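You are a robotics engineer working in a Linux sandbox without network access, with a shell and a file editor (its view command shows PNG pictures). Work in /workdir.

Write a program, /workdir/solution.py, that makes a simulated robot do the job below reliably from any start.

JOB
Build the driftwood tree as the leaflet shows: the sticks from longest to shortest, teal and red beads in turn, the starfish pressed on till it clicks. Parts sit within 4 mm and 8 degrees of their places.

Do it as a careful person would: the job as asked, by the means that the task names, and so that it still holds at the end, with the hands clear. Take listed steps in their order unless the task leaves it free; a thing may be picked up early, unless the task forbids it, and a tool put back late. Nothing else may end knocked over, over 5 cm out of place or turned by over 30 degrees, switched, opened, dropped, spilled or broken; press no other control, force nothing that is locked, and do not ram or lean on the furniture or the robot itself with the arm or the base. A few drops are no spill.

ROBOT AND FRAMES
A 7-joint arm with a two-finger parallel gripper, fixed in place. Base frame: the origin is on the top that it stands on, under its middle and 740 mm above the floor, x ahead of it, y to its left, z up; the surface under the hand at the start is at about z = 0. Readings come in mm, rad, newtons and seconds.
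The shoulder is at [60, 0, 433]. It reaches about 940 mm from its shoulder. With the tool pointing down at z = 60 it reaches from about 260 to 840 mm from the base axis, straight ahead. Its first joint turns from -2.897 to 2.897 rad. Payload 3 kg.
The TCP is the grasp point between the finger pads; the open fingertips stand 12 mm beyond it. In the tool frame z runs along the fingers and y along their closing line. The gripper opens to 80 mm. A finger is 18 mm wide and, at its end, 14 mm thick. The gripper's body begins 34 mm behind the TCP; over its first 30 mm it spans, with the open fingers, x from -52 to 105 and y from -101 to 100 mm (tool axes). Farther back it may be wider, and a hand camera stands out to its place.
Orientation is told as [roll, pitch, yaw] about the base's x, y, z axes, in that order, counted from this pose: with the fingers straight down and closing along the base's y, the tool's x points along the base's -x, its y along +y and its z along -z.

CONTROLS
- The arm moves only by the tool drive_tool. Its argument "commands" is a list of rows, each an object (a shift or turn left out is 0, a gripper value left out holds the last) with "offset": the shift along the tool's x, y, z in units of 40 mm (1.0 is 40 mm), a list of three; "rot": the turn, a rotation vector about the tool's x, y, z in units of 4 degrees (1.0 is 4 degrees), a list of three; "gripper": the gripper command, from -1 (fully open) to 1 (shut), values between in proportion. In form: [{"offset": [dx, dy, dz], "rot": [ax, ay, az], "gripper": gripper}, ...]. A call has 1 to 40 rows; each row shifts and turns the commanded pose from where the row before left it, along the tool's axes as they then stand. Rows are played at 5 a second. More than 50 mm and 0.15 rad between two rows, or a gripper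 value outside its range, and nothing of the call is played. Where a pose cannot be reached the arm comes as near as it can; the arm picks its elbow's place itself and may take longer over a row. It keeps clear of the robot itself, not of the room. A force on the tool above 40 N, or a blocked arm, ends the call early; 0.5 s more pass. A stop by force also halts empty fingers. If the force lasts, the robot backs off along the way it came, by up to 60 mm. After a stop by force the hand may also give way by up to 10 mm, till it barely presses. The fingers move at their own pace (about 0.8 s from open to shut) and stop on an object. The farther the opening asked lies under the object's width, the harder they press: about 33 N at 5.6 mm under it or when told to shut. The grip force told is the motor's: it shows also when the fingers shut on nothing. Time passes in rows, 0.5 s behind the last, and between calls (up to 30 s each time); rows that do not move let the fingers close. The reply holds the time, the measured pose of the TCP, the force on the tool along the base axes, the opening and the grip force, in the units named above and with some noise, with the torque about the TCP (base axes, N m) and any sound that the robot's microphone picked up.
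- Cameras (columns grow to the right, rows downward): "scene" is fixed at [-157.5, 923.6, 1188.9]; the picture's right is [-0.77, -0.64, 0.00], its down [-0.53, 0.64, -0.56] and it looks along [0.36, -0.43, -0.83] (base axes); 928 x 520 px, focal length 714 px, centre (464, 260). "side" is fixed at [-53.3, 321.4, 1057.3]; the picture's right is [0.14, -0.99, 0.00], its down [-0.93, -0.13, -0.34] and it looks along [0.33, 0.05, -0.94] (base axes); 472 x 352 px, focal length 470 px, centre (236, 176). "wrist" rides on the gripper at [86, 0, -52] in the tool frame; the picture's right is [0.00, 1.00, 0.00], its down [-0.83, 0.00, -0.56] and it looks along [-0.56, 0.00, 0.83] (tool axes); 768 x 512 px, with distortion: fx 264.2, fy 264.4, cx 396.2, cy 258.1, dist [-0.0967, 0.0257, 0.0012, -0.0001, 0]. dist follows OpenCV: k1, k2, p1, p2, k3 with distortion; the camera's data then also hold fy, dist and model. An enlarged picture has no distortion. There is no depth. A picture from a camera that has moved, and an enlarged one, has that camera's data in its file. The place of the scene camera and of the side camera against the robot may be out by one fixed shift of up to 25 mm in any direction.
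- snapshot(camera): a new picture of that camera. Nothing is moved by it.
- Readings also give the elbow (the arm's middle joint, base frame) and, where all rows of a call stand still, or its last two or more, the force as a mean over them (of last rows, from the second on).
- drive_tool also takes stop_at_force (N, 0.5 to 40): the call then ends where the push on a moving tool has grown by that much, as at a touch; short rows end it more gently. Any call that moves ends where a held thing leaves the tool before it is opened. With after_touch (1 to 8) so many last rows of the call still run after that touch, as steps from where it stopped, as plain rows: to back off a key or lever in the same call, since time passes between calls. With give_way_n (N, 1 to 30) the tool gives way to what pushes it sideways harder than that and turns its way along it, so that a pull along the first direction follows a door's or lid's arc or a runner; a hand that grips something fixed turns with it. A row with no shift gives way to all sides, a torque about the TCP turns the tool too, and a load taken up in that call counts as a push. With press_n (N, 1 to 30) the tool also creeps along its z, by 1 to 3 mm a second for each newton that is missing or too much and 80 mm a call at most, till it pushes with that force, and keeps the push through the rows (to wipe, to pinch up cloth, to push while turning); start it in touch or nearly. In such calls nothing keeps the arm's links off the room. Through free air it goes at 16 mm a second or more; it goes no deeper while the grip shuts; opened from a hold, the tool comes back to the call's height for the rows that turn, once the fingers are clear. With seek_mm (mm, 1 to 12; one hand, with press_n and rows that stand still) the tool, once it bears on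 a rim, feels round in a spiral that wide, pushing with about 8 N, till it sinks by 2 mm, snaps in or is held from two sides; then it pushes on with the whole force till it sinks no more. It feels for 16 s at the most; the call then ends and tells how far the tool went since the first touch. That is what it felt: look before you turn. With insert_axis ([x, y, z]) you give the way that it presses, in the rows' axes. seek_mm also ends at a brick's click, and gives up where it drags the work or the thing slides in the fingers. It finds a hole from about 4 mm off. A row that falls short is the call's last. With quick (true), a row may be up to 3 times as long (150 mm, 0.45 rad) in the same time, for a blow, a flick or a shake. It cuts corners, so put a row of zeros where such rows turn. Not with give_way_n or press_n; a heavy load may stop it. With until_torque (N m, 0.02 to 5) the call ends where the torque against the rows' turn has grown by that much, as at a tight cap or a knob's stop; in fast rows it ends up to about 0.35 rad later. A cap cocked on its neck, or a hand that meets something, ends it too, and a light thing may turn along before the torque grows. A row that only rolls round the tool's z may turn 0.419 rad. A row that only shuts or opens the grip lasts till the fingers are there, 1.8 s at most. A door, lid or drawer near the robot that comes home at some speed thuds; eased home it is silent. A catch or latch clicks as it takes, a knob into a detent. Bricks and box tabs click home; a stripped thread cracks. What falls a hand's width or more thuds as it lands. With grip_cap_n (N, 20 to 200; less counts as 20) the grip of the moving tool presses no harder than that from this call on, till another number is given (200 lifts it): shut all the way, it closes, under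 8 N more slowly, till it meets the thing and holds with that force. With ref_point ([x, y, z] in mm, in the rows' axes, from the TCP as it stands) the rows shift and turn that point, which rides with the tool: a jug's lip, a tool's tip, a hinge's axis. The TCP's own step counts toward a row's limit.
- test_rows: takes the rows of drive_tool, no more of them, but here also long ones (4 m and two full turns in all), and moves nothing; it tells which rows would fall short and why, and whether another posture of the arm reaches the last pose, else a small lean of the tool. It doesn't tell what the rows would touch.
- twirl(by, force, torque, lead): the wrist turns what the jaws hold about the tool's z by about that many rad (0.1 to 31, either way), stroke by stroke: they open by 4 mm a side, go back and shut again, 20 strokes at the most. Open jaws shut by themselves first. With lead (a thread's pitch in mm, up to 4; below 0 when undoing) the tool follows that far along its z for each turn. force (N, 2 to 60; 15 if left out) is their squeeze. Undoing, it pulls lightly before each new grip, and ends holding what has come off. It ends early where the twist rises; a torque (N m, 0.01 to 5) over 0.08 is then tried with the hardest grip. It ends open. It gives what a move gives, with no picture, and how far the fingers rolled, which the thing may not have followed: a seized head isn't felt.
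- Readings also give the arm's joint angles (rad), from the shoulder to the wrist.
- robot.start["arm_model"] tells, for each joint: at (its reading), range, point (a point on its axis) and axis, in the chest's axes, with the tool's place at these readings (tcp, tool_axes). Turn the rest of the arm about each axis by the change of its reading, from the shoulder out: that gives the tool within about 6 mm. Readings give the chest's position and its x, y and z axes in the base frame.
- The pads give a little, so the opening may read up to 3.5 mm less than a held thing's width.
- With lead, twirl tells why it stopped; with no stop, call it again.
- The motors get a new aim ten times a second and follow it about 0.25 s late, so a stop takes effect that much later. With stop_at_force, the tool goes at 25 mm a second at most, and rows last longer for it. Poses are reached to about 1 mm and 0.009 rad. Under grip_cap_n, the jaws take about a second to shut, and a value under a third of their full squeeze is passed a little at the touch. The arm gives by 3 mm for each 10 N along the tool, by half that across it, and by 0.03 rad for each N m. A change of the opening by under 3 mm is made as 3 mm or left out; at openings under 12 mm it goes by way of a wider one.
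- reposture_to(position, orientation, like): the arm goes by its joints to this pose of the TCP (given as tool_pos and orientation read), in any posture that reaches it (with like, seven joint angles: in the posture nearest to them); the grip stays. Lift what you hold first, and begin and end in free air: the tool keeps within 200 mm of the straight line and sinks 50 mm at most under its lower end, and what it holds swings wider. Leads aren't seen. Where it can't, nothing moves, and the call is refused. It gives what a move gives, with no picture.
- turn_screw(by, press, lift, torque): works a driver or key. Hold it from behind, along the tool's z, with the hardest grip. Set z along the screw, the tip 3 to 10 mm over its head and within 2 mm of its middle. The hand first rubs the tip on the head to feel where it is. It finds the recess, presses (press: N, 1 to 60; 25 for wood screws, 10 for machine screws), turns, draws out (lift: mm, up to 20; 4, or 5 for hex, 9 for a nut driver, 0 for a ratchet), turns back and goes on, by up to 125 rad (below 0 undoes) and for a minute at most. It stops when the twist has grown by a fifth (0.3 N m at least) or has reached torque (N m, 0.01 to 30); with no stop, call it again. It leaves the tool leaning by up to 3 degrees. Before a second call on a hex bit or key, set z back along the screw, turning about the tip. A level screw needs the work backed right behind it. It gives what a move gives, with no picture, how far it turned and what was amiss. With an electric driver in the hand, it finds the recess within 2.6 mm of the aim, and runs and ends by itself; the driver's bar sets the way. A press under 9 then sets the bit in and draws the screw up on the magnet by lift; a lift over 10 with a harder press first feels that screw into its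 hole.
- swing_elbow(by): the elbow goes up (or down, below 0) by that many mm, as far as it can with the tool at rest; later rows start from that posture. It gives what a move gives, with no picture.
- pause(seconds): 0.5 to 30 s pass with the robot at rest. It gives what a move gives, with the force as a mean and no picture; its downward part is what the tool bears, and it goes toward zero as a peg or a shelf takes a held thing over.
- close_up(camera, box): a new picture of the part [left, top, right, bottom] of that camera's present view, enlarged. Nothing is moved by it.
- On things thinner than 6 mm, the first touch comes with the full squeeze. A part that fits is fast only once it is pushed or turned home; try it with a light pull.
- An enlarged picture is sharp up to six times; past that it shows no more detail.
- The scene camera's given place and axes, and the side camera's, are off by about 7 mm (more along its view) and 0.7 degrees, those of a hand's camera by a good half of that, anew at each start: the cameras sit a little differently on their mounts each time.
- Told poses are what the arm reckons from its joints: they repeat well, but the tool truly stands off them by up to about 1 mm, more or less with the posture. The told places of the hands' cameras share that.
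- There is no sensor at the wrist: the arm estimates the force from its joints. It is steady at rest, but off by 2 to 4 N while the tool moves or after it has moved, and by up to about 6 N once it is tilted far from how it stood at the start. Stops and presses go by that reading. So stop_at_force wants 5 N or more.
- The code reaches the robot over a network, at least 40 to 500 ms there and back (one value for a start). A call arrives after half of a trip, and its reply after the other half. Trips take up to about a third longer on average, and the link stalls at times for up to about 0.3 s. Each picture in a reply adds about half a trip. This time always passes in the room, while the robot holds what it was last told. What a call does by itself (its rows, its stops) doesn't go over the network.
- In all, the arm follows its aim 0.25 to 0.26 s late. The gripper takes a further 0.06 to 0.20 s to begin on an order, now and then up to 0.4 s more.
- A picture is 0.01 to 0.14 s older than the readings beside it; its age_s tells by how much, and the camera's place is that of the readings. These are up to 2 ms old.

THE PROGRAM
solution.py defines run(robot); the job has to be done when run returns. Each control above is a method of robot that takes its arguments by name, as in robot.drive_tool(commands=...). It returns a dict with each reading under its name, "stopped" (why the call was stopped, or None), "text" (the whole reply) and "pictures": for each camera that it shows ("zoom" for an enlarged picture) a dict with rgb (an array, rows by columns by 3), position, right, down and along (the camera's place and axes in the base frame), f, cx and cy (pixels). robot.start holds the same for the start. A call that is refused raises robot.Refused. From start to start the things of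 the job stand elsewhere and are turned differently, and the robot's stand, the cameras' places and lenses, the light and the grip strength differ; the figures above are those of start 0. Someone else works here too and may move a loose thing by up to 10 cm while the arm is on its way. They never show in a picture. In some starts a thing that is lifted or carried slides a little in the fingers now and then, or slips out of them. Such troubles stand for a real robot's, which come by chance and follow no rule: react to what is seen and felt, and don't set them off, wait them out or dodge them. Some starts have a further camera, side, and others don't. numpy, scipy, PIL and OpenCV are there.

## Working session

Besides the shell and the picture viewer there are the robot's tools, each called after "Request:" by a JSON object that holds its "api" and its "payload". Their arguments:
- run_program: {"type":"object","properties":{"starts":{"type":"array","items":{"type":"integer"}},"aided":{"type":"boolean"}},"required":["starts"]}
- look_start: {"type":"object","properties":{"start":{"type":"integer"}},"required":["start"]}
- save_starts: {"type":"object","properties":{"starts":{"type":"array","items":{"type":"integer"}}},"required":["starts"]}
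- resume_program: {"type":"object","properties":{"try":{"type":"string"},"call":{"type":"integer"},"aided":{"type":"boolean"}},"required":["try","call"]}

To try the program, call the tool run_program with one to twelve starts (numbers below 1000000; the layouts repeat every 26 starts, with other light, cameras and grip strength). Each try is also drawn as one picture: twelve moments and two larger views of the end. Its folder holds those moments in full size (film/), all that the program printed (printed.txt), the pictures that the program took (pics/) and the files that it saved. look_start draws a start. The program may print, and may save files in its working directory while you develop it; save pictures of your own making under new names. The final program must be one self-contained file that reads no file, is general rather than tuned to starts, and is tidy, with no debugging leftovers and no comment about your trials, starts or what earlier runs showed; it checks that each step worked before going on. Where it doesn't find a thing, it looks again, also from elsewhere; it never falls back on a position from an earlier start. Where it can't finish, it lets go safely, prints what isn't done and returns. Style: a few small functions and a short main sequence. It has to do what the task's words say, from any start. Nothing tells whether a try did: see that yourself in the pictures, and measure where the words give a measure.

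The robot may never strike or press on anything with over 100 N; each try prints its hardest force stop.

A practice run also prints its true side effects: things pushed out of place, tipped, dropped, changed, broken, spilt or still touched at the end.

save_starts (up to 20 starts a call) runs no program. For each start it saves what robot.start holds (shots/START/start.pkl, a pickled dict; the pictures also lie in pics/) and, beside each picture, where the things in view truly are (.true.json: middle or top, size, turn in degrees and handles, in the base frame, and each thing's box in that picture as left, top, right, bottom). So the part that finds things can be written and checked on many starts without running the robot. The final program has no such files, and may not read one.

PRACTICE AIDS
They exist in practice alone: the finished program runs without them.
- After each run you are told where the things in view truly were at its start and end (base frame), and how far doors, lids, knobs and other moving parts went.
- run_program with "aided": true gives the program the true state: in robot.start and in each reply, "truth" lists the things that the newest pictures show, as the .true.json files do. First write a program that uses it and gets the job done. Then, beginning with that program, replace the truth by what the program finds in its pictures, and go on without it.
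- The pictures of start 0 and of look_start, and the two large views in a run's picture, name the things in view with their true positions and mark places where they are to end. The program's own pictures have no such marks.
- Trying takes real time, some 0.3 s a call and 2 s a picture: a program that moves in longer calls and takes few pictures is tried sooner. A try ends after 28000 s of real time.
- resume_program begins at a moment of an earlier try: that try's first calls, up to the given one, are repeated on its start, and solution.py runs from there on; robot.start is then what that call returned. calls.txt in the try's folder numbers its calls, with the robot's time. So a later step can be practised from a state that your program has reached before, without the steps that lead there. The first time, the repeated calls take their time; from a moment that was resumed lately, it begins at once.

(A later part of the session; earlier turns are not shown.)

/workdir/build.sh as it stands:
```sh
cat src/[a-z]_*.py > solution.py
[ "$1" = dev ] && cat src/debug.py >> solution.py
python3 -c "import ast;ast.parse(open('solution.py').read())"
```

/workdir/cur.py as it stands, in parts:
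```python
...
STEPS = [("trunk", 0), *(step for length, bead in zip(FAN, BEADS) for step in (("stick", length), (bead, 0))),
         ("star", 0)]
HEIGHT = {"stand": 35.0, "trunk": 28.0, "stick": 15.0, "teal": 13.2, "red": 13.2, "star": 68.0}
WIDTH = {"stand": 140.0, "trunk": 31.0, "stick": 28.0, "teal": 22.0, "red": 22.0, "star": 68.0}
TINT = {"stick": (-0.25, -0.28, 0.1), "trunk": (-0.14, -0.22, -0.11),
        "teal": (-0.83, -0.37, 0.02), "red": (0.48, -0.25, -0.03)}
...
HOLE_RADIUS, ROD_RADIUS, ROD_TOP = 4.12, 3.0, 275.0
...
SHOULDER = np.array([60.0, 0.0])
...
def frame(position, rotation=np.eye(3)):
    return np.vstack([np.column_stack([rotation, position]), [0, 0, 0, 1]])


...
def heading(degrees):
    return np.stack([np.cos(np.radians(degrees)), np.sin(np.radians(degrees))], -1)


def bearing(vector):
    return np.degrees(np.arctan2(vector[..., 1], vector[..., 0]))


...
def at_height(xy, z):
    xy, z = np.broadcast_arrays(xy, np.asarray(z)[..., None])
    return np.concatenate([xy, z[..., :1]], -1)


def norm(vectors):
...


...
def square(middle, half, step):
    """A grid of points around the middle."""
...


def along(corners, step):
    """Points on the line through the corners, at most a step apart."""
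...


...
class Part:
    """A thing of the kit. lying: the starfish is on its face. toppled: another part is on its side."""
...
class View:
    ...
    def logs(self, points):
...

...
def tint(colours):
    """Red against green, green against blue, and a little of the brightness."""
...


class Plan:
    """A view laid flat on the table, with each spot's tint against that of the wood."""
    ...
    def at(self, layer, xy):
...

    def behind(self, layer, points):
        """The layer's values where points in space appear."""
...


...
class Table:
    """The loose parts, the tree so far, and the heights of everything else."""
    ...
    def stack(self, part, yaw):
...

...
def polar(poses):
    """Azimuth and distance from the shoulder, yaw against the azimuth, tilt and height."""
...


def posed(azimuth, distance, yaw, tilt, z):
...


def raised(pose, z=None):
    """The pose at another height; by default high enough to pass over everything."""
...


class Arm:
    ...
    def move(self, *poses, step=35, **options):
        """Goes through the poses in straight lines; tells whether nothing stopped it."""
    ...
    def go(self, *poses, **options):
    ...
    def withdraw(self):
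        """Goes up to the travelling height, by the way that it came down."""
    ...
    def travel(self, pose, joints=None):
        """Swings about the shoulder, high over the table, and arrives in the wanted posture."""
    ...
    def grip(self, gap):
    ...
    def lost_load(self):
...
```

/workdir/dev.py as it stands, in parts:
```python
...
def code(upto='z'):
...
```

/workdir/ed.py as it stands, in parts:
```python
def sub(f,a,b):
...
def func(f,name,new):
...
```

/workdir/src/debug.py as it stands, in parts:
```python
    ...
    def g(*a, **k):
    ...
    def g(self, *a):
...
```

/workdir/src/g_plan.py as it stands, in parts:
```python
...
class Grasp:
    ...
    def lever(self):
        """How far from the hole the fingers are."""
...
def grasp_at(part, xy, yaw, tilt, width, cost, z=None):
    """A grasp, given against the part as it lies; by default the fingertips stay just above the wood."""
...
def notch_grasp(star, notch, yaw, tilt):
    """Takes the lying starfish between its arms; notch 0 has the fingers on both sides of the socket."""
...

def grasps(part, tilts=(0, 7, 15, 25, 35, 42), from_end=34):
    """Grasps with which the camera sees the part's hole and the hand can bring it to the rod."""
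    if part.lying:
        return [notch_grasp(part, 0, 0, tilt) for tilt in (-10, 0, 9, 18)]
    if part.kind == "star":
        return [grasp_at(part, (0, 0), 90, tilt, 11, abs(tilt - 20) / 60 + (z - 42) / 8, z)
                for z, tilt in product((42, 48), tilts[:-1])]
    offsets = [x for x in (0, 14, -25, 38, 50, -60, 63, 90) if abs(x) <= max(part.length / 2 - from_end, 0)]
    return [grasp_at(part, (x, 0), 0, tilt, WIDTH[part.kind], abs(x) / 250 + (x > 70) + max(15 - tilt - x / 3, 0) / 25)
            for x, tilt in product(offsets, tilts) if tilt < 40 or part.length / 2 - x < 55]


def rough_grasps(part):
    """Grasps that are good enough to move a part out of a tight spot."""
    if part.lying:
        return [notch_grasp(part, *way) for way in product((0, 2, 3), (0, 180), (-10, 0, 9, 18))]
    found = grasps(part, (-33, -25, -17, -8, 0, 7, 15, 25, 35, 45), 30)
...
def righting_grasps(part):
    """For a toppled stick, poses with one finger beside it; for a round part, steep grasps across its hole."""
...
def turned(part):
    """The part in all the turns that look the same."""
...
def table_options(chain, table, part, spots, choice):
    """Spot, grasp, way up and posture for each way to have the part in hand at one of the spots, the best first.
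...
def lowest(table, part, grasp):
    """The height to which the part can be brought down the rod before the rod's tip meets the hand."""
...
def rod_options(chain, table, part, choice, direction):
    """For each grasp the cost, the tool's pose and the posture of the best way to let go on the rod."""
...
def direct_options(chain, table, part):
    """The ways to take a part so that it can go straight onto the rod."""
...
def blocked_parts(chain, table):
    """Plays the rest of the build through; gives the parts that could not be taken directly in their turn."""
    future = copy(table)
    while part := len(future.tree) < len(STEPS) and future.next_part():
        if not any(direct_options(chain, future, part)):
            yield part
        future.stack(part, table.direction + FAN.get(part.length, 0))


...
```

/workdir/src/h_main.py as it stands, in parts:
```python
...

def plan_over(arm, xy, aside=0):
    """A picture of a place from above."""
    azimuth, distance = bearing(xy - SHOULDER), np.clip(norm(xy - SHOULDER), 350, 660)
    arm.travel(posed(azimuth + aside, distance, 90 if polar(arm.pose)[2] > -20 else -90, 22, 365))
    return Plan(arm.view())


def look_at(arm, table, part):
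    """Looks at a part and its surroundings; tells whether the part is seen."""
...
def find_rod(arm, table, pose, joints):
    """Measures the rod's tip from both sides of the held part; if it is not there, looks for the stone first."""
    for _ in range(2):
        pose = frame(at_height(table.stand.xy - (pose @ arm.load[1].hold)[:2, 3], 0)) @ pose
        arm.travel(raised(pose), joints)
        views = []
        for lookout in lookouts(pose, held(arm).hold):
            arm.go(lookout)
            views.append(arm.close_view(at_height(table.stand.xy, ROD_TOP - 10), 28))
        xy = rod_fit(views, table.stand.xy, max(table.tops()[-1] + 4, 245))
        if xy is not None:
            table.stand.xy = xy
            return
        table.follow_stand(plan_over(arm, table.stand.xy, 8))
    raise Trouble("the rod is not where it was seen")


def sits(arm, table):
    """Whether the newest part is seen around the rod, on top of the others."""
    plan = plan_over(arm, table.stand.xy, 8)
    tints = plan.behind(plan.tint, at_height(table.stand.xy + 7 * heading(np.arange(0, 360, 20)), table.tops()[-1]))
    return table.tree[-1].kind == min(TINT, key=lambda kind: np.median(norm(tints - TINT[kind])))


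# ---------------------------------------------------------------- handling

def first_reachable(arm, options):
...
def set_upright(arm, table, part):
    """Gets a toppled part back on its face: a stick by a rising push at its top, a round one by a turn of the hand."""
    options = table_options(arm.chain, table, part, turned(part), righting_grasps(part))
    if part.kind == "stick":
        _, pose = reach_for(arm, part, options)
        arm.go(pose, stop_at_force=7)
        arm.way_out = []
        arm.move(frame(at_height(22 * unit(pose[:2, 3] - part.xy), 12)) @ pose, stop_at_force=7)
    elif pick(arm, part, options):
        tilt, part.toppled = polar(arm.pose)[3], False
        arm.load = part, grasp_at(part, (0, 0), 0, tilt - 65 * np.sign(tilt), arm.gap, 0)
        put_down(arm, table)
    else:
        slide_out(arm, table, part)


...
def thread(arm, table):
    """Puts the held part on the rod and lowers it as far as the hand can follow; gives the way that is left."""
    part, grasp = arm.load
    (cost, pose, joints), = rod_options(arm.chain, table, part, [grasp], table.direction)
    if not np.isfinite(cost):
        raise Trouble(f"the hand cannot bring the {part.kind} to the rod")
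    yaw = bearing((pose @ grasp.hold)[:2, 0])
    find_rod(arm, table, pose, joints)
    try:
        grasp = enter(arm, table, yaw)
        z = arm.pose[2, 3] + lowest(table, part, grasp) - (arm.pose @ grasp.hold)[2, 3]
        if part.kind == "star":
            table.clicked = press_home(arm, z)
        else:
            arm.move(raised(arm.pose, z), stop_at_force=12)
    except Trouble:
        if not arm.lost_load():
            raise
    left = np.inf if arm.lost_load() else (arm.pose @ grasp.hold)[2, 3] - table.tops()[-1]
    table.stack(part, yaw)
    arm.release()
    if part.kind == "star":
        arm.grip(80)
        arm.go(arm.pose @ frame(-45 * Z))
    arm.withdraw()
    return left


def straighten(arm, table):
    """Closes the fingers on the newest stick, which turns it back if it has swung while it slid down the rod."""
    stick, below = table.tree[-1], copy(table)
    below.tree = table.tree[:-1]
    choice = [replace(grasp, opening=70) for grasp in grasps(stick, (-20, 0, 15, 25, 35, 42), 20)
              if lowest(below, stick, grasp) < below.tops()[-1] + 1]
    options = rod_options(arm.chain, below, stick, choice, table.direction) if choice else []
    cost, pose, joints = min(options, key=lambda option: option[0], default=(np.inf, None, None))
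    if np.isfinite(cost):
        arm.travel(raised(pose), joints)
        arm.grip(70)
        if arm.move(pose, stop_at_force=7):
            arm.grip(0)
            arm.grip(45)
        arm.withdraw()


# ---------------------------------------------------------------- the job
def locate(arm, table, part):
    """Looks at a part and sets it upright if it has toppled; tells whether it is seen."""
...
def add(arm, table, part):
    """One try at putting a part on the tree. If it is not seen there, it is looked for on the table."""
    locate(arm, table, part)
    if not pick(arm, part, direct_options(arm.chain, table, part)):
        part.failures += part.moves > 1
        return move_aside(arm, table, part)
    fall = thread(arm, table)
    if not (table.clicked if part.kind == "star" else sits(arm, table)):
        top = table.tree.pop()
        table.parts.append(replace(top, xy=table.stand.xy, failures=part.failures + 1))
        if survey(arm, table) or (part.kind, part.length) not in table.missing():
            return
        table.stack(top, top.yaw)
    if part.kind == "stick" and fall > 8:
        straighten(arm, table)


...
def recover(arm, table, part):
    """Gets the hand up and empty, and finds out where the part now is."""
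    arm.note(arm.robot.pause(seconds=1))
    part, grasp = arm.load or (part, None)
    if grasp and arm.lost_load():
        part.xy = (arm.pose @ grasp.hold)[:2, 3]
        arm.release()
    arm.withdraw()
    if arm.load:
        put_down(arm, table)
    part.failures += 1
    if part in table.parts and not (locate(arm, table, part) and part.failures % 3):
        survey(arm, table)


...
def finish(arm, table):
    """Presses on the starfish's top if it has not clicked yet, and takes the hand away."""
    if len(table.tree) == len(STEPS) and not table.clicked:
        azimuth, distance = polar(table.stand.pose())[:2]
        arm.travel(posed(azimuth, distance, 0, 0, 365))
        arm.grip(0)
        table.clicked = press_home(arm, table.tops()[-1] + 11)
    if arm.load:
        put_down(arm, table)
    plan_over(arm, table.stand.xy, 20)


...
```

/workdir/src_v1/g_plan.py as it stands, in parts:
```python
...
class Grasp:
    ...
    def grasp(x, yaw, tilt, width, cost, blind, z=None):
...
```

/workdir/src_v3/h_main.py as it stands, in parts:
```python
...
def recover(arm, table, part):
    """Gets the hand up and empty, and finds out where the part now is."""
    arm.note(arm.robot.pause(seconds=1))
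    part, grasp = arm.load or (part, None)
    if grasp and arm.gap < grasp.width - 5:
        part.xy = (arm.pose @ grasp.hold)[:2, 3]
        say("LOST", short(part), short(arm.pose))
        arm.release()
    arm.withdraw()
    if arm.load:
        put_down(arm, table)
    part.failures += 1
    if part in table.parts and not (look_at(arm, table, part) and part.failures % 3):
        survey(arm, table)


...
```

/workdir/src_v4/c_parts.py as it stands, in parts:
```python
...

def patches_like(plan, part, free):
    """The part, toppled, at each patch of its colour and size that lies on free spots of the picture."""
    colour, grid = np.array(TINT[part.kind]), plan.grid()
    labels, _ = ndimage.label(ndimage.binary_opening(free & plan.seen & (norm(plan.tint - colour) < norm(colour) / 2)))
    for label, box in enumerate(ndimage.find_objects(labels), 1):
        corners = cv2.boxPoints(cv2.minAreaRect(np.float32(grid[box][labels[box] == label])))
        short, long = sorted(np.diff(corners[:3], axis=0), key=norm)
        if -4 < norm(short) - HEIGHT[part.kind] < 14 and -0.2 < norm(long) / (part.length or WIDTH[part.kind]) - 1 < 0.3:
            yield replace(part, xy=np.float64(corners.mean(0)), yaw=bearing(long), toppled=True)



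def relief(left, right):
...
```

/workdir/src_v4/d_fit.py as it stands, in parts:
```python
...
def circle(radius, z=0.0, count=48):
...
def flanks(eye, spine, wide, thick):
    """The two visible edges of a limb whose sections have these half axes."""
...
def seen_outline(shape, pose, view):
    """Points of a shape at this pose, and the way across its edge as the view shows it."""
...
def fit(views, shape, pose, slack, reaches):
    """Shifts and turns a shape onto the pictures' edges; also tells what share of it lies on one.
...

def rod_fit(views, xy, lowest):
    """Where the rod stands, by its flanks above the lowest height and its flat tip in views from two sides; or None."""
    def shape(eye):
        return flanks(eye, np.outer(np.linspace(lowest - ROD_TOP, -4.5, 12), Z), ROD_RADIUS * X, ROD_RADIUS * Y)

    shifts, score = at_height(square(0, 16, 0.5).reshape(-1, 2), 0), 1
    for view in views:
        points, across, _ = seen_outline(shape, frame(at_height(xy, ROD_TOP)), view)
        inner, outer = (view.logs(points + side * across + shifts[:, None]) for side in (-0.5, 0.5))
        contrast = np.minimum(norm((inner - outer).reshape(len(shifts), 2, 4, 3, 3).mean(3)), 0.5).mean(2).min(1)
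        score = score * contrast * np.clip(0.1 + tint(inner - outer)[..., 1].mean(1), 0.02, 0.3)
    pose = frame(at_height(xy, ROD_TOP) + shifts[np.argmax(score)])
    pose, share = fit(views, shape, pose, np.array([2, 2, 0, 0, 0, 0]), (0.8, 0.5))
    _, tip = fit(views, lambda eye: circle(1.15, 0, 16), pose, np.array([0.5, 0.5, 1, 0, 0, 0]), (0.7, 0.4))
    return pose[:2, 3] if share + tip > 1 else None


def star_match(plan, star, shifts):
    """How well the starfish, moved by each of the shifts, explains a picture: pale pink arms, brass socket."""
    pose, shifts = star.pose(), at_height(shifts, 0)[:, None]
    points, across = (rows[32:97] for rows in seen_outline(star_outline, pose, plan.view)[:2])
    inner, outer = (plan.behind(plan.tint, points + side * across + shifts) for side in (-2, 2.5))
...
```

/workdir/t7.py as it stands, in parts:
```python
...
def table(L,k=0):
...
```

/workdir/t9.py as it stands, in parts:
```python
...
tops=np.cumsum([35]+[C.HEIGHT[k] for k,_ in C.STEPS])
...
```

```bash
cd /workdir; python3 - <<'E'
from ed import *
func('d_fit.py','rod_fit','''
def rod_fit(views, xy, lowest):
    """Where the rod stands, by its flanks above the lowest height and its tip in views from two sides; or None."""
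    def shaft(eye):
        return flanks(eye, np.outer(np.linspace(lowest - ROD_TOP, -4.5, 12), Z), ROD_RADIUS * X, ROD_RADIUS * Y)

    def tip(eye):
        z = np.linspace(-3, -0.7, 8)[:, None]
        return circle(1.15, 0, 16) if eye[2] > 25 else flanks(eye, z * Z, (1.15 - z / 2) * X, (1.15 - z / 2) * Y)

    shifts, score = at_height(square(0, 16, 0.5).reshape(-1, 2), 0), 1
    for view in views:
        points, across, _ = seen_outline(shaft, frame(at_height(xy, ROD_TOP)), view)
        inner, outer = (view.logs(points + side * across + shifts[:, None]) for side in (-0.5, 0.5))
        contrast = np.minimum(norm((inner - outer).reshape(len(shifts), 2, 4, 3, 3).mean(3)), 0.5).mean(2).min(1)
        score = score * contrast * np.clip(0.1 + tint(inner - outer)[..., 1].mean(1), 0.02, 0.3)
    pose = frame(at_height(xy, ROD_TOP) + shifts[np.argmax(score)])
    pose, share = fit(views, shaft, pose, np.array([2, 2, 0, 0, 0, 0]), (0.8, 0.5))
    share += fit(views, tip, pose, np.array([0.5, 0.5, 1, 0, 0, 0]), (0.7, 0.4))[1]
    return pose[:2, 3] if share > 1 else None
''')
func('c_parts.py','patches_like','''
def patches_like(plan, part, free):
    """The part, toppled, at each patch of its colour and size that lies on free spots and has wood around it."""
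    colour, grid = np.array(TINT[part.kind]), plan.grid()
    labels, _ = ndimage.label(ndimage.binary_opening(free & plan.seen & (norm(plan.tint - colour) < norm(colour) / 2)))
    for label, box in enumerate(ndimage.find_objects(labels), 1):
        middle, size, angle = cv2.minAreaRect(np.float32(grid[box][labels[box] == label]))
        corners = cv2.boxPoints((middle, np.add(size, 18), angle))[[0, 1, 2, 3, 0]]
        if (-4 < min(size) - HEIGHT[part.kind] < 14 and -0.2 < max(size) / (part.length or WIDTH[part.kind]) - 1 < 0.3
                and plan.at(plan.wood, along(corners, 4)).mean() > 0.62):
            yield replace(part, xy=np.array(middle), yaw=angle + 90 * (size[1] > size[0]), toppled=True)
''')
func('h_main.py','plan_over','''
def plan_over(arm, xy):
    """A picture of a place from above."""
    azimuth, distance = bearing(xy - SHOULDER), np.clip(norm(xy - SHOULDER), 350, 660)
    arm.travel(posed(azimuth, distance, 90 if polar(arm.pose)[2] > -20 else -90, 22, 365))
    return Plan(arm.view())
''')
func('h_main.py','sits','''
def sits(arm, table):
    """Whether the newest part is seen around the rod, on top of the others; the trunk is told by its darkness."""
    plan, ring = plan_over(arm, table.stand.xy), heading(np.arange(0, 360, 20))
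    top, stone = at_height(table.stand.xy + 7.5 * ring, table.tops()[-1]), at_height(table.stand.xy + 50 * ring, 35)
    kind = min(("stick", "teal", "red"), key=lambda kind: np.median(norm(plan.behind(plan.tint, top) - TINT[kind])))
    dark = np.median(plan.behind(plan.light, stone)) - np.median(plan.behind(plan.light, top)) > 0.62
    return table.tree[-1].kind == ("trunk" if kind == "stick" and dark else kind)
''')
sub('h_main.py','plan_over(arm, table.stand.xy, 8))','plan_over(arm, table.stand.xy))')
sub('h_main.py','''        azimuth, distance = polar(table.stand.pose())[:2]
''','')
sub('h_main.py','''    if len(table.tree) == len(STEPS) and not table.clicked:''','''    azimuth, distance = polar(table.stand.pose())[:2]
    if len(table.tree) == len(STEPS) and not table.clicked:''')
sub('h_main.py','''    plan_over(arm, table.stand.xy, 20)''','''    arm.travel(posed(azimuth - np.copysign(25, azimuth), 450, 0, 0, 420))''')
sub('h_main.py','''    options = table_options(arm.chain, table, part, turned(part), righting_grasps(part))
    if part.kind == "stick":''','''    options = list(islice(table_options(arm.chain, table, part, turned(part), righting_grasps(part)), 4))
    if options and part.kind == "stick":''')
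sub('h_main.py','not (locate(arm, table, part) and part.failures % 3)','not (look_at(arm, table, part) and part.failures % 3)')
sub('g_plan.py','        if not any(direct_options(chain, future, part)):','        if part.toppled or not any(direct_options(chain, future, part)):')
func('g_plan.py','grasps','''
def grasps(part, tilts=(0, 7, 15, 25, 35, 42), from_end=34):
    """Grasps with which the camera sees the part's hole and the hand can bring it to the rod.

    A stick that is held just beside its hole is apt to swing when it is let go.
    """
    if part.lying:
        return [notch_grasp(part, 0, 0, tilt) for tilt in (-10, 0, 9, 18)]
    if part.kind == "star":
        return [grasp_at(part, (0, 0), 90, tilt, 11, abs(tilt - 20) / 60 + (z - 42) / 8, z)
                for z, tilt in product((42, 48), tilts[:-1])]
    offsets = {0: 0, 14: 1.5, -25: 1, 33: 0.1, 50: 0.2, -60: 0.25, 63: 0.25, 90: 1.4}
    return [grasp_at(part, (x, 0), 0, tilt, WIDTH[part.kind], offsets[x] + max(15 - tilt - x / 3, 0) / 25)
            for x, tilt in product(offsets, tilts)
            if abs(x) <= max(part.length / 2 - from_end, 0) and (tilt < 40 or part.length / 2 - x < 55)]
''')
sub('h_main.py','''lowers it as far as the hand can follow; gives the way that is left."""''','''lowers it as far as the hand can follow; tells whether it may have swung."""''')
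sub('h_main.py','''    left = np.inf if arm.lost_load() else (arm.pose @ grasp.hold)[2, 3] - table.tops()[-1]
''','''    loose = arm.lost_load() or (arm.pose @ grasp.hold)[2, 3] > table.tops()[-1] + 8 or 8 < grasp.lever() < 28
''')
sub('h_main.py','    return left\n','    return loose\n')
sub('h_main.py','fall = thread(arm, table)','loose = thread(arm, table)')
sub('h_main.py','and fall > 8:','and loose:')
func('h_main.py','straighten','''
def straighten(arm, table):
    """Closes the fingers on the newest stick, which turns it back if it has swung about the rod."""
    stick, below = table.tree[-1], copy(table)
    below.tree = table.tree[:-1]
    choice = [replace(grasp, opening=70) for grasp in grasps(stick, (-20, 0, 15, 25, 35, 42), 20)
              if lowest(below, stick, grasp) < below.tops()[-1] + 1 and not 8 < grasp.lever() < 28]
    cost, pose, joints = min(rod_options(arm.chain, below, stick, choice, table.direction), key=lambda option: option[0])
    if np.isfinite(cost):
        arm.travel(raised(pose), joints)
        arm.grip(70)
        arm.go(raised(pose, pose[2, 3] + 35))
        if arm.move(pose, stop_at_force=7):
            arm.grip(0)
            arm.grip(45)
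        arm.withdraw()
''')
E
python3 rodset.py | head -1; python3 t9.py 5; python3 t7.py 2>&1 | tail -12; python3 - <<'E'
import dev,numpy as np
C=dev.code(); T=C.Table(); T.stand=C.Part('stand',np.array([500.,0]))
for k,l in C.STEPS[:-1]:
    p=C.Part(k,np.zeros(2),0,l)
    if l: print(l,[(round(g.lever()),round(C.polar(np.linalg.inv(g.hold))[3])) for g in C.grasps(p,(-20, 0, 15, 25, 35, 42), 20) if C.lowest(T,p,g)<T.tops()[-1]+1 and not 8<g.lever()<28])
    T.stack(p,0)
E
```

```text
258
time 0.24404643636821702 none 3 wrong 1
low good [0.   0.71 0.81 0.93] bad [0.   0.   0.   0.82] vs old [0.01 0.03 0.54]
star good [0.72 0.73 0.77 1.  ] bad [0. 0. 0. 0.] vs old [0.23 7.22 7.34]
31 013_start5 29 1 None 0.34 0
67 015_start5 77 5 [ 2.64002509 -1.05429954] 0 0.82
176 020_start6 88 5 None 0.61 0
197 020_start9 92 10 None 0 0.05
     [(np.float64(0.15), 180), (np.float64(0.79), -5), (np.float64(0.79), -5), (np.float64(0.66), -4), (np.float64(0.44), 6), (np.float64(0.31), 36), (np.float64(0.21), 75), (np.float64(0.26), 85), (np.float64(0.28), 112), (np.float64(0.4), 133), (np.float64(0.41), 171), (np.float64(0.81), 175), (np.float64(0.79), 175)] [100.9 423. ] 1.4
016_start2 red (100, 423) 175 -> (array([101., 423.]), 180) 0.1
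     [(np.float64(0.2), -178), (np.float64(0.87), -5), (np.float64(0.85), -5), (np.float64(0.76), -5), (np.float64(0.4), 5), (np.float64(0.35), 31), (np.float64(0.2), 45), (np.float64(0.21), 90), (np.float64(0.26), 109), (np.float64(0.34), 160), (np.float64(0.76), 175), (np.float64(0.86), 175), (np.float64(0.86), 175)] [101.  422.9] 1.1
016_start2 stick (422, 58) 5 -> (array([424.,  60.]), 7) 0.1
016_start8 trunk (362, 332) 138 -> (array([361., 333.]), 135) 0.1
     [(np.float64(0.16), 140), (np.float64(0.18), 1), (np.float64(0.2), 25), (np.float64(0.56), 48), (np.float64(0.56), 48), (np.float64(0.56), 48), (np.float64(0.21), 57), (np.float64(0.19), 87), (np.float64(0.2), 111), (np.float64(0.49), 136), (np.float64(0.5), 137), (np.float64(0.51), 138), (np.float64(0.25), 151)] [362.2 331. ] 1.0
016_start8 trunk (362, 332) 138 -> (array([361., 333.]), 135) 0.1
     [(np.float64(0.16), 134), (np.float64(0.2), 0), (np.float64(0.23), 17), (np.float64(0.39), 46), (np.float64(0.47), 46), (np.float64(0.43), 49), (np.float64(0.25), 55), (np.float64(0.19), 83), (np.float64(0.17), 109), (np.float64(0.56), 137), (np.float64(0.61), 138), (np.float64(0.59), 138), (np.float64(0.27), 160)] [362.  332.5] 1.0
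016_start8 red (308, -128) 63 -> (array([ 309., -129.]), 63) 0.1
     [(np.float64(0.26), 63), (np.float64(0.39), 40), (np.float64(0.4), 52), (np.float64(0.83), 63), (np.float64(0.84), 63), (np.float64(0.8), 63), (np.float64(0.8), 64), (np.float64(0.86), 63), (np.float64(0.69), 64), (np.float64(0.27), 86), (np.float64(0.31), 152), (np.float64(0.25), 177), (np.float64(0.32), -174)] [ 308.8 -127.8] 1.3
016_start8 red (308, -128) 63 -> (array([ 310., -129.]), 90) 0.1
     [(np.float64(0.3), 93), (np.float64(0.35), 25), (np.float64(0.54), 58), (np.float64(0.76), 63), (np.float64(0.87), 63), (np.float64(0.89), 63), (np.float64(0.87), 63), (np.float64(0.88), 63), (np.float64(0.61), 64), (np.float64(0.41), 76), (np.float64(0.34), 160), (np.float64(0.32), 171), (np.float64(0.36), 178)] [ 308.8 -128.2] 1.3
258 [(60, -20), (60, 0), (63, 35), (90, 25), (90, 35), (90, 42)]
228 [(60, -20), (60, 0), (63, 35), (63, 42), (90, 25), (90, 35), (90, 42)]
198 [(50, 42), (60, -20), (60, 0), (63, 35), (63, 42)]
168 [(50, 42), (60, -20), (60, 0), (63, 35), (63, 42)]
138 [(33, 15), (33, 25), (33, 35), (33, 42)]
108 [(0, 42), (33, 0), (33, 15), (33, 25), (33, 35), (33, 42)]
78 [(0, -20), (0, 15), (0, 25), (0, 35), (0, 42)]
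```

```bash
cd /workdir; sh build.sh dev
```

```text
(no output)
```

Request:
{"api": "run_program", "payload": {"starts": [77,11,12,14,15,16], "aided": true}}

```text
start 77: the program ran to its end; ended at 1117 s after 663 calls; force stops 0; side effects: none; picture: runs/024_start77/film.png
truly, at the start (base frame, mm): stone tree stand middle [331.0, 336.0, 137.0], turned -87.0 degrees; trunk piece middle [455.0, 293.0, 14.0], turned 27.0 degrees; driftwood stick middle [332.0, 550.0, 8.0], turned 8.0 degrees; teal bead middle [182.0, 417.0, 7.0], turned -178.0 degrees; driftwood stick middle [305.0, 123.0, 8.0], turned 8.0 degrees; red bead middle [208.0, -81.0, 7.0], turned -122.0 degrees; driftwood stick middle [352.0, 634.0, 8.0], turned -175.0 degrees; teal bead middle [210.0, 303.0, 7.0], turned -109.0 degrees; driftwood stick middle [322.0, 458.0, 8.0], turned 3.0 degrees; red bead middle [459.0, 241.0, 7.0], turned -57.0 degrees; driftwood stick middle [294.0, 20.0, 8.0], turned -15.0 degrees; teal bead middle [150.0, 332.0, 7.0], turned 122.0 degrees; driftwood stick middle [247.0, 728.0, 8.0], turned 109.0 degrees; red bead middle [215.0, 235.0, 7.0], turned -27.0 degrees; driftwood stick middle [546.0, 39.0, 8.0], turned 83.0 degrees; teal bead middle [277.0, -148.0, 7.0], turned 47.0 degrees
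truly, at the end (base frame, mm): stone tree stand middle [331.0, 336.0, 137.0], turned -87.0 degrees; trunk piece middle [331.0, 336.0, 49.0], turned -81.0 degrees; driftwood stick middle [332.0, 336.0, 70.0], turned 133.0 degrees; teal bead middle [332.0, 336.0, 140.0], turned 73.0 degrees; driftwood stick middle [332.0, 336.0, 98.0], turned -24.0 degrees; red bead middle [331.0, 335.0, 168.0], turned -73.0 degrees; driftwood stick middle [332.0, 335.0, 126.0], turned 113.0 degrees; teal bead middle [331.0, 336.0, 84.0], turned -110.0 degrees; driftwood stick middle [330.0, 336.0, 154.0], turned -32.0 degrees; red bead middle [332.0, 336.0, 223.0], turned -173.0 degrees; driftwood stick middle [332.0, 337.0, 182.0], turned 110.0 degrees; teal bead middle [331.0, 335.0, 195.0], turned 29.0 degrees; driftwood stick middle [330.0, 336.0, 209.0], turned 150.0 degrees; red bead middle [331.0, 336.0, 112.0], turned -45.0 degrees; driftwood stick middle [331.0, 336.0, 237.0], turned -53.0 degrees; teal bead middle [332.0, 337.0, 251.0], turned 155.0 degrees
The tree is built.
on rod 15 top [245.0, 258.0] fan errors [-1  1 -1  3 -2  3 -2] tilt 0

start 11: the program ran to its end; ended at 2700 s after 1145 calls; force stops 0; side effects: none; picture: runs/024_start11/film.png
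truly, at the start (base frame, mm): stone tree stand middle [395.0, 43.0, 137.0], turned -127.0 degrees; trunk piece middle [237.0, 57.0, 14.0], turned 142.0 degrees; driftwood stick middle [531.0, 203.0, 8.0], turned -46.0 degrees; teal bead middle [446.0, -90.0, 7.0], turned -72.0 degrees; driftwood stick middle [244.0, -130.0, 8.0], turned -41.0 degrees; red bead middle [301.0, 186.0, 7.0], turned -28.0 degrees; driftwood stick middle [647.0, 329.0, 8.0], turned -35.0 degrees; teal bead middle [524.0, -11.0, 7.0], turned 114.0 degrees; driftwood stick middle [464.0, 196.0, 8.0], turned -41.0 degrees; red bead middle [385.0, -141.0, 7.0], turned -62.0 degrees; driftwood stick middle [182.0, -180.0, 8.0], turned -41.0 degrees; teal bead middle [305.0, -85.0, 7.0], turned -144.0 degrees; driftwood stick middle [650.0, 199.0, 8.0], turned 168.0 degrees; red bead middle [355.0, -105.0, 7.0], turned -126.0 degrees; driftwood stick middle [75.0, -187.0, 8.0], turned 73.0 degrees; teal bead middle [353.0, -243.0, 7.0], turned -158.0 degrees
truly, at the end (base frame, mm): stone tree stand middle [395.0, 43.0, 137.0], turned -127.0 degrees; trunk piece middle [395.0, 43.0, 49.0], turned 152.0 degrees; driftwood stick middle [395.0, 43.0, 70.0], turned 0.0 degrees; teal bead middle [566.0, 284.0, 7.0], turned -129.0 degrees; driftwood stick middle [394.0, 44.0, 98.0], turned 24.0 degrees; red bead middle [137.0, 7.0, 10.0], turned 59.0 degrees; driftwood stick middle [395.0, 44.0, 126.0], turned -19.0 degrees; teal bead middle [394.0, 44.0, 84.0], turned 151.0 degrees; driftwood stick middle [395.0, 44.0, 154.0], turned -165.0 degrees; red bead middle [394.0, 43.0, 168.0], turned -8.0 degrees; driftwood stick middle [395.0, 44.0, 182.0], turned -22.0 degrees; teal bead middle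 [395.0, 44.0, 140.0], turned -74.0 degrees; driftwood stick middle [394.0, 43.0, 210.0], turned -162.0 degrees; red bead middle [395.0, 43.0, 112.0], turned -114.0 degrees; driftwood stick middle [75.0, -187.0, 8.0], turned 73.0 degrees; teal bead middle [395.0, 44.0, 196.0], turned -8.0 degrees
Trying again: the trunk is not where it was seen.
Trying again: the arm was stopped: stopped in row 9: the held thing left the tool; the commanded pose is now the measured one.
Trying again: the arm was stopped: stopped in row 4: the held thing left the tool; the commanded pose is now the measured one.
Trying again: the hand cannot get at the red.
Trying again: the hand cannot get at the red.
Trying again: the hand cannot get at the red.
Trying again: the hand cannot get at the red.
Trying again: the hand cannot get at the red.
Trying again: the hand cannot get at the red.
Trying again: the hand cannot get at the red.
Trying again: the hand cannot get at the red.
Trying again: the hand cannot get at the red.
Trying again: the hand cannot get at the red.
Trying again: the hand cannot get at the red.
Trying again: the hand cannot get at the red.
Trying again: the hand cannot get at the red.
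Trying again: the hand cannot get at the red.
Trying again: the hand cannot get at the red.
^^^^^^^^^^^
  File "solution.py", line 772, in move
    self.note(self.robot.drive_tool(commands=rows[first:first + 40], **options))
    ~~~~~~~~~^^^^^^^^^^^^^^^^^^^^^^^^^^^^^^^^^^^^^^^^^^^^^^^^^^^^^^^^^^^^^^^^^^^
  File "solution.py", line 1516, in note
    if reply["clock"] > 2700: raise RuntimeError("too long")
                              ^^^^^^^^^^^^^^^^^^^^^^^^^^^^^^
RuntimeError: too long

start 12: the program ran to its end; ended at 1368 s after 656 calls; force stops 0; side effects: none; picture: runs/024_start12/film.png
truly, at the start (base frame, mm): stone tree stand middle [488.0, 50.0, 137.0], turned -135.0 degrees; trunk piece middle [310.0, -329.0, 14.0], turned -76.0 degrees; driftwood stick middle [665.0, 195.0, 8.0], turned -40.0 degrees; teal bead middle [305.0, 103.0, 7.0], turned -149.0 degrees; driftwood stick middle [272.0, -145.0, 8.0], turned -47.0 degrees; red bead middle [555.0, -39.0, 7.0], turned 97.0 degrees; driftwood stick middle [795.0, 278.0, 8.0], turned 166.0 degrees; teal bead middle [192.0, -298.0, 7.0], turned 145.0 degrees; driftwood stick middle [538.0, 180.0, 8.0], turned -62.0 degrees; red bead middle [512.0, -308.0, 7.0], turned -59.0 degrees; driftwood stick middle [200.0, -179.0, 8.0], turned 127.0 degrees; teal bead middle [334.0, 29.0, 7.0], turned -21.0 degrees; driftwood stick middle [603.0, 376.0, 8.0], turned -54.0 degrees; red bead middle [444.0, -242.0, 7.0], turned -114.0 degrees; driftwood stick middle [415.0, -167.0, 8.0], turned 128.0 degrees; teal bead middle [473.0, -74.0, 7.0], turned -147.0 degrees
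truly, at the end (base frame, mm): stone tree stand middle [488.0, 50.0, 137.0], turned -135.0 degrees; trunk piece middle [488.0, 51.0, 49.0], turned -25.0 degrees; driftwood stick middle [488.0, 50.0, 70.0], turned 25.0 degrees; teal bead middle [488.0, 49.0, 195.0], turned 130.0 degrees; driftwood stick middle [488.0, 50.0, 98.0], turned 49.0 degrees; red bead middle [489.0, 50.0, 112.0], turned 120.0 degrees; driftwood stick middle [487.0, 50.0, 126.0], turned 5.0 degrees; teal bead middle [488.0, 49.0, 251.0], turned -162.0 degrees; driftwood stick middle [488.0, 49.0, 154.0], turned -141.0 degrees; red bead middle [488.0, 49.0, 223.0], turned 60.0 degrees; driftwood stick middle [488.0, 51.0, 182.0], turned -178.0 degrees; teal bead middle [488.0, 49.0, 140.0], turned -148.0 degrees; driftwood stick middle [488.0, 50.0, 209.0], turned -139.0 degrees; red bead middle [488.0, 49.0, 168.0], turned 0.0 degrees; driftwood stick middle [488.0, 50.0, 237.0], turned -163.0 degrees; teal bead middle [488.0, 49.0, 84.0], turned -75.0 degrees
Trying again: the stick has slipped.
The tree is built.
on rod 15 top [245.0, 258.0] fan errors [-1  2 -1  2 -2  2 -4] tilt 0

start 14: the program ran to its end; ended at 2314 s after 966 calls; force stops 0; side effects: none; picture: runs/024_start14/film.png
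truly, at the start (base frame, mm): stone tree stand middle [401.0, -57.0, 137.0], turned -131.0 degrees; trunk piece middle [263.0, 25.0, 14.0], turned 143.0 degrees; driftwood stick middle [573.0, 121.0, 8.0], turned 136.0 degrees; teal bead middle [369.0, 107.0, 7.0], turned 67.0 degrees; driftwood stick middle [218.0, -157.0, 8.0], turned -43.0 degrees; red bead middle [81.0, -293.0, 7.0], turned 141.0 degrees; driftwood stick middle [610.0, 281.0, 8.0], turned 7.0 degrees; teal bead middle [340.0, 36.0, 7.0], turned 15.0 degrees; driftwood stick middle [542.0, 25.0, 8.0], turned 128.0 degrees; red bead middle [426.0, -212.0, 7.0], turned -155.0 degrees; driftwood stick middle [124.0, -213.0, 8.0], turned -35.0 degrees; teal bead middle [224.0, -446.0, 7.0], turned 132.0 degrees; driftwood stick middle [721.0, 116.0, 8.0], turned 3.0 degrees; red bead middle [447.0, -162.0, 7.0], turned 143.0 degrees; driftwood stick middle [16.0, -334.0, 8.0], turned -110.0 degrees; teal bead middle [331.0, -202.0, 7.0], turned 150.0 degrees
truly, at the end (base frame, mm): stone tree stand middle [401.0, -57.0, 137.0], turned -131.0 degrees; trunk piece middle [401.0, -56.0, 49.0], turned 55.0 degrees; driftwood stick middle [402.0, -57.0, 70.0], turned -131.0 degrees; teal bead middle [401.0, -56.0, 195.0], turned -4.0 degrees; driftwood stick middle [400.0, -57.0, 98.0], turned 72.0 degrees; red bead middle [401.0, -57.0, 223.0], turned 158.0 degrees; driftwood stick middle [400.0, -57.0, 126.0], turned 7.0 degrees; teal bead middle [401.0, -57.0, 84.0], turned -125.0 degrees; driftwood stick middle [401.0, -58.0, 154.0], turned -117.0 degrees; red bead middle [401.0, -56.0, 168.0], turned -15.0 degrees; driftwood stick middle [402.0, -58.0, 182.0], turned 26.0 degrees; teal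 bead middle [401.0, -55.0, 251.0], turned -168.0 degrees; driftwood stick middle [401.0, -57.0, 209.0], turned -114.0 degrees; red bead middle [400.0, -57.0, 112.0], turned 169.0 degrees; driftwood stick middle [401.0, -56.0, 237.0], turned 42.0 degrees; teal bead middle [401.0, -58.0, 140.0], turned -172.0 degrees
Trying again: the hand cannot get at the star.
Trying again: the hand cannot get at the star.
Trying again: the hand cannot get at the star.
Trying again: the hand cannot get at the star.
Trying again: the hand cannot get at the star.
Trying again: the hand cannot get at the star.
Trying again: the hand cannot get at the star.
Trying again: the hand cannot get at the star.
Trying again: the hand cannot get at the star.
Trying again: the hand cannot get at the star.
Trying again: the hand cannot get at the star.
Trying again: the hand cannot get at the star.
Trying again: the hand cannot get at the star.
Trying again: the hand cannot get at the star.
Trying again: the hand cannot get at the star.
Trying again: the hand cannot get at the star.
Not done: star, the starfish's click
on rod 15 top [245.0, 258.0] fan errors [ -1   1 -23   2  -2   3  -3] tilt 0

start 15: the program ran to its end; ended at 1174 s after 633 calls; force stops 0; side effects: none; picture: runs/024_start15/film.png
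truly, at the start (base frame, mm): stone tree stand middle [317.0, 348.0, 137.0], turned -90.0 degrees; trunk piece middle [582.0, 164.0, 14.0], turned -161.0 degrees; driftwood stick middle [172.0, 569.0, 8.0], turned -1.0 degrees; teal bead middle [323.0, 210.0, 7.0], turned -58.0 degrees; driftwood stick middle [245.0, 125.0, 8.0], turned 9.0 degrees; red bead middle [457.0, 46.0, 7.0], turned 180.0 degrees; driftwood stick middle [343.0, 752.0, 8.0], turned -17.0 degrees; teal bead middle [202.0, 354.0, 7.0], turned 139.0 degrees; driftwood stick middle [319.0, 470.0, 8.0], turned -2.0 degrees; red bead middle [409.0, 184.0, 7.0], turned 38.0 degrees; driftwood stick middle [391.0, -75.0, 8.0], turned -41.0 degrees; teal bead middle [290.0, 251.0, 7.0], turned 0.0 degrees; driftwood stick middle [373.0, 608.0, 8.0], turned -15.0 degrees; red bead middle [156.0, 315.0, 7.0], turned 41.0 degrees; driftwood stick middle [264.0, -9.0, 8.0], turned -31.0 degrees; teal bead middle [548.0, 101.0, 7.0], turned -66.0 degrees
truly, at the end (base frame, mm): stone tree stand middle [317.0, 348.0, 137.0], turned -90.0 degrees; trunk piece middle [318.0, 347.0, 49.0], turned -113.0 degrees; driftwood stick middle [316.0, 348.0, 70.0], turned 133.0 degrees; teal bead middle [316.0, 349.0, 195.0], turned 66.0 degrees; driftwood stick middle [317.0, 348.0, 98.0], turned -24.0 degrees; red bead middle [317.0, 348.0, 223.0], turned -117.0 degrees; driftwood stick middle [317.0, 348.0, 126.0], turned -67.0 degrees; teal bead middle [317.0, 348.0, 140.0], turned 16.0 degrees; driftwood stick middle [316.0, 348.0, 154.0], turned -12.0 degrees; red bead middle [317.0, 347.0, 168.0], turned -55.0 degrees; driftwood stick middle [317.0, 347.0, 182.0], turned 110.0 degrees; teal bead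 middle [316.0, 347.0, 84.0], turned -3.0 degrees; driftwood stick middle [317.0, 349.0, 209.0], turned 150.0 degrees; red bead middle [316.0, 347.0, 112.0], turned 54.0 degrees; driftwood stick middle [316.0, 348.0, 237.0], turned 124.0 degrees; teal bead middle [317.0, 347.0, 251.0], turned -39.0 degrees
The tree is built.
on rod 15 top [245.0, 258.0] fan errors [-1  1 -1 23 -2  3 -5] tilt 0

start 16: the program ran to its end; ended at 1194 s after 680 calls; force stops 0; side effects: none; picture: runs/024_start16/film.png
truly, at the start (base frame, mm): stone tree stand middle [289.0, 395.0, 137.0], turned -89.0 degrees; trunk piece middle [401.0, 356.0, 14.0], turned 143.0 degrees; driftwood stick middle [266.0, 572.0, 8.0], turned 0.0 degrees; teal bead middle [313.0, 161.0, 7.0], turned 90.0 degrees; driftwood stick middle [277.0, -57.0, 8.0], turned 88.0 degrees; red bead middle [83.0, 338.0, 7.0], turned -108.0 degrees; driftwood stick middle [307.0, 747.0, 8.0], turned -125.0 degrees; teal bead middle [141.0, 315.0, 7.0], turned -45.0 degrees; driftwood stick middle [259.0, 512.0, 8.0], turned -5.0 degrees; red bead middle [83.0, 452.0, 7.0], turned -3.0 degrees; driftwood stick middle [356.0, 39.0, 8.0], turned -83.0 degrees; teal bead middle [151.0, 444.0, 7.0], turned -25.0 degrees; driftwood stick middle [103.0, 640.0, 8.0], turned -160.0 degrees; red bead middle [403.0, 148.0, 7.0], turned 5.0 degrees; driftwood stick middle [471.0, 103.0, 8.0], turned 101.0 degrees; teal bead middle [91.0, 284.0, 7.0], turned -95.0 degrees
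truly, at the end (base frame, mm): stone tree stand middle [289.0, 395.0, 137.0], turned -89.0 degrees; trunk piece middle [289.0, 394.0, 49.0], turned 35.0 degrees; driftwood stick middle [288.0, 395.0, 70.0], turned 13.0 degrees; teal bead middle [289.0, 395.0, 195.0], turned 137.0 degrees; driftwood stick middle [288.0, 395.0, 98.0], turned -144.0 degrees; red bead middle [289.0, 394.0, 112.0], turned -156.0 degrees; driftwood stick middle [288.0, 394.0, 126.0], turned -7.0 degrees; teal bead middle [289.0, 394.0, 140.0], turned -30.0 degrees; driftwood stick middle [289.0, 395.0, 154.0], turned -153.0 degrees; red bead middle [289.0, 394.0, 223.0], turned -21.0 degrees; driftwood stick middle [289.0, 394.0, 182.0], turned -10.0 degrees; teal bead middle [288.0, 395.0, 84.0], turned -103.0 degrees; driftwood stick middle [289.0, 394.0, 209.0], turned -151.0 degrees; red bead middle [289.0, 394.0, 168.0], turned 138.0 degrees; driftwood stick middle [289.0, 394.0, 237.0], turned -175.0 degrees; teal bead middle [289.0, 395.0, 251.0], turned -86.0 degrees
The tree is built.
on rod 15 top [245.0, 258.0] fan errors [-1  1 -1  2 -2  2 -4] tilt 0
```

```bash
cd /workdir; python3 yaws.py 024_start15 | cut -c1-150 | tail -6; python3 yaws.py 024_start14 | cut -c1-150 | tail -7; grep -E "straighten|enter \(" runs/024_start1[45]/debug.txt | grep -E "w 2[1-7]|straighten" | cut -c6-130
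```

```text
75 693.9 {'stand': (-90.0, [317.0, 348.0]), 258: -1, 228: 1, 198: -1, 168: 1}
76 705.5 {'stand': (-90.0, [317.0, 348.0]), 258: -1, 228: 1, 198: -1, 168: 23}
90 817.7 {'stand': (-90.0, [317.0, 348.0]), 258: -1, 228: 1, 198: -1, 168: 23, 138: -2}
104 941.5 {'stand': (-90.0, [317.0, 348.0]), 258: -1, 228: 1, 198: -1, 168: 23, 138: -2, 108: 3}
118 1056.4 {'stand': (-90.0, [317.0, 348.0]), 258: -1, 228: 1, 198: -1, 168: 23, 138: -2, 108: 3, 78: -4}
125 1110.9 {'stand': (-90.0, [317.0, 348.0]), 258: -1, 228: 1, 198: -1, 168: 23, 138: -2, 108: 3, 78: -5}
84 914.0 {'stand': (-131.0, [401.0, -57.0]), 258: 0, 228: 1, 198: -1}
85 924.9 {'stand': (-131.0, [401.0, -57.0]), 258: -1, 228: 1, 198: -23}
99 1046.5 {'stand': (-131.0, [401.0, -57.0]), 258: -1, 228: 1, 198: -23, 168: 1}
100 1055.1 {'stand': (-131.0, [401.0, -57.0]), 258: -1, 228: 1, 198: -23, 168: 2}
114 1169.4 {'stand': (-131.0, [401.0, -57.0]), 258: -1, 228: 1, 198: -23, 168: 2, 138: -2}
128 1293.1 {'stand': (-131.0, [401.0, -57.0]), 258: -1, 228: 1, 198: -23, 168: 2, 138: -2, 108: 3}
142 1414.4 {'stand': (-131.0, [401.0, -57.0]), 258: -1, 228: 1, 198: -23, 168: 2, 138: -2, 108: 3, 78: -3}
024_start14/debug.txt:  614.2 enter () -> <grasp at [62.1  0.3 15.5] rv [-0.  35.3  0.2] w 24.5> [0.5s, view 53]
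024_start14/debug.txt:  754.5 enter () -> <grasp at [62.9 -0.  16. ] rv [-0. 42.  0.] w 22.8> [0.3s, view 68]
024_start14/debug.txt:  883.6 enter () -> <grasp at [32.9 -0.  15.2] rv [-0.1 25.1  0.2] w 24.5> [0.4s, view 83]
024_start14/debug.txt:  914.0 straighten () -> None [0.3s, view 84]
024_start14/debug.txt: 1018.4 enter () -> <grasp at [33.7  0.6 15.3] rv [ 0.3 35.4 -0. ] w 23.8> [0.4s, view 98]
024_start14/debug.txt: 1046.5 straighten () -> None [0.3s, view 99]
024_start14/debug.txt: 1093.0 enter () -> <grasp at [ 1.1 -0.2 13.9] rv [ 0.  42.3  0.2] w 21.3> [1.1s, view 105]
024_start14/debug.txt: 1158.3 enter () -> <grasp at [33.   0.3 15.9] rv [ 0.3 42.1 -0.1] w 24.1> [0.3s, view 113]
024_start14/debug.txt: 1213.6 enter () -> <grasp at [-0.2  0.2 15.3] rv [-0.4 41.7 -0.1] w 21.0> [1.0s, view 120]
024_start14/debug.txt: 1271.7 enter () -> <grasp at [ 0.7 -0.5 15.4] rv [-0.  25.   0.1] w 26.2> [0.2s, view 127]
024_start14/debug.txt: 1293.1 straighten () -> None [0.3s, view 128]
024_start14/debug.txt: 1345.0 enter () -> <grasp at [ 0.4  0.5 14.7] rv [-0.1 42.   0.1] w 21.0> [0.9s, view 134]
024_start14/debug.txt: 1407.2 enter () -> <grasp at [ 0.4  0.1 16.2] rv [-0.  25.   0.1] w 26.2> [0.2s, view 141]
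024_start15/debug.txt:  302.2 enter () -> <grasp at [63.3 -0.4 18.2] rv [ 0.1 35.1 -0.1] w 24.3> [0.4s, view 29]
024_start15/debug.txt:  360.5 enter () -> <grasp at [-0.8  0.  15.7] rv [-0.1  7.2  0. ] w 21.3> [0.9s, view 36]
024_start15/debug.txt:  424.0 enter () -> <grasp at [63.8  0.5 16.9] rv [ 0.1 35.2 -0.1] w 22.4> [0.4s, view 44]
024_start15/debug.txt:  543.9 enter () -> <grasp at [49.3 -0.2 17.2] rv [-0.4 42.1  0.1] w 23.6> [0.4s, view 59]
024_start15/debug.txt:  667.8 enter () -> <grasp at [50.   0.6 16.8] rv [-0.1 15.2 -0.2] w 23.2> [0.4s, view 74]
024_start15/debug.txt:  693.9 straighten () -> None [0.2s, view 75]
024_start15/debug.txt:  743.6 enter () -> <grasp at [-1.  -0.5 15. ] rv [ 0.3  7.  -0.1] w 21.3> [0.9s, view 81]
024_start15/debug.txt:  807.4 enter () -> <grasp at [33.1 -0.3 18.4] rv [ 0.1 35.2  0.2] w 23.9> [0.4s, view 89]
024_start15/debug.txt:  933.6 enter () -> <grasp at [-0.   0.2 17. ] rv [ 0.1 42.1  0. ] w 26.2> [0.2s, view 103]
024_start15/debug.txt: 1049.6 enter () -> <grasp at [-0.6 -0.2 17.2] rv [-0.2 41.8  0.1] w 25.8> [0.2s, view 117]
```

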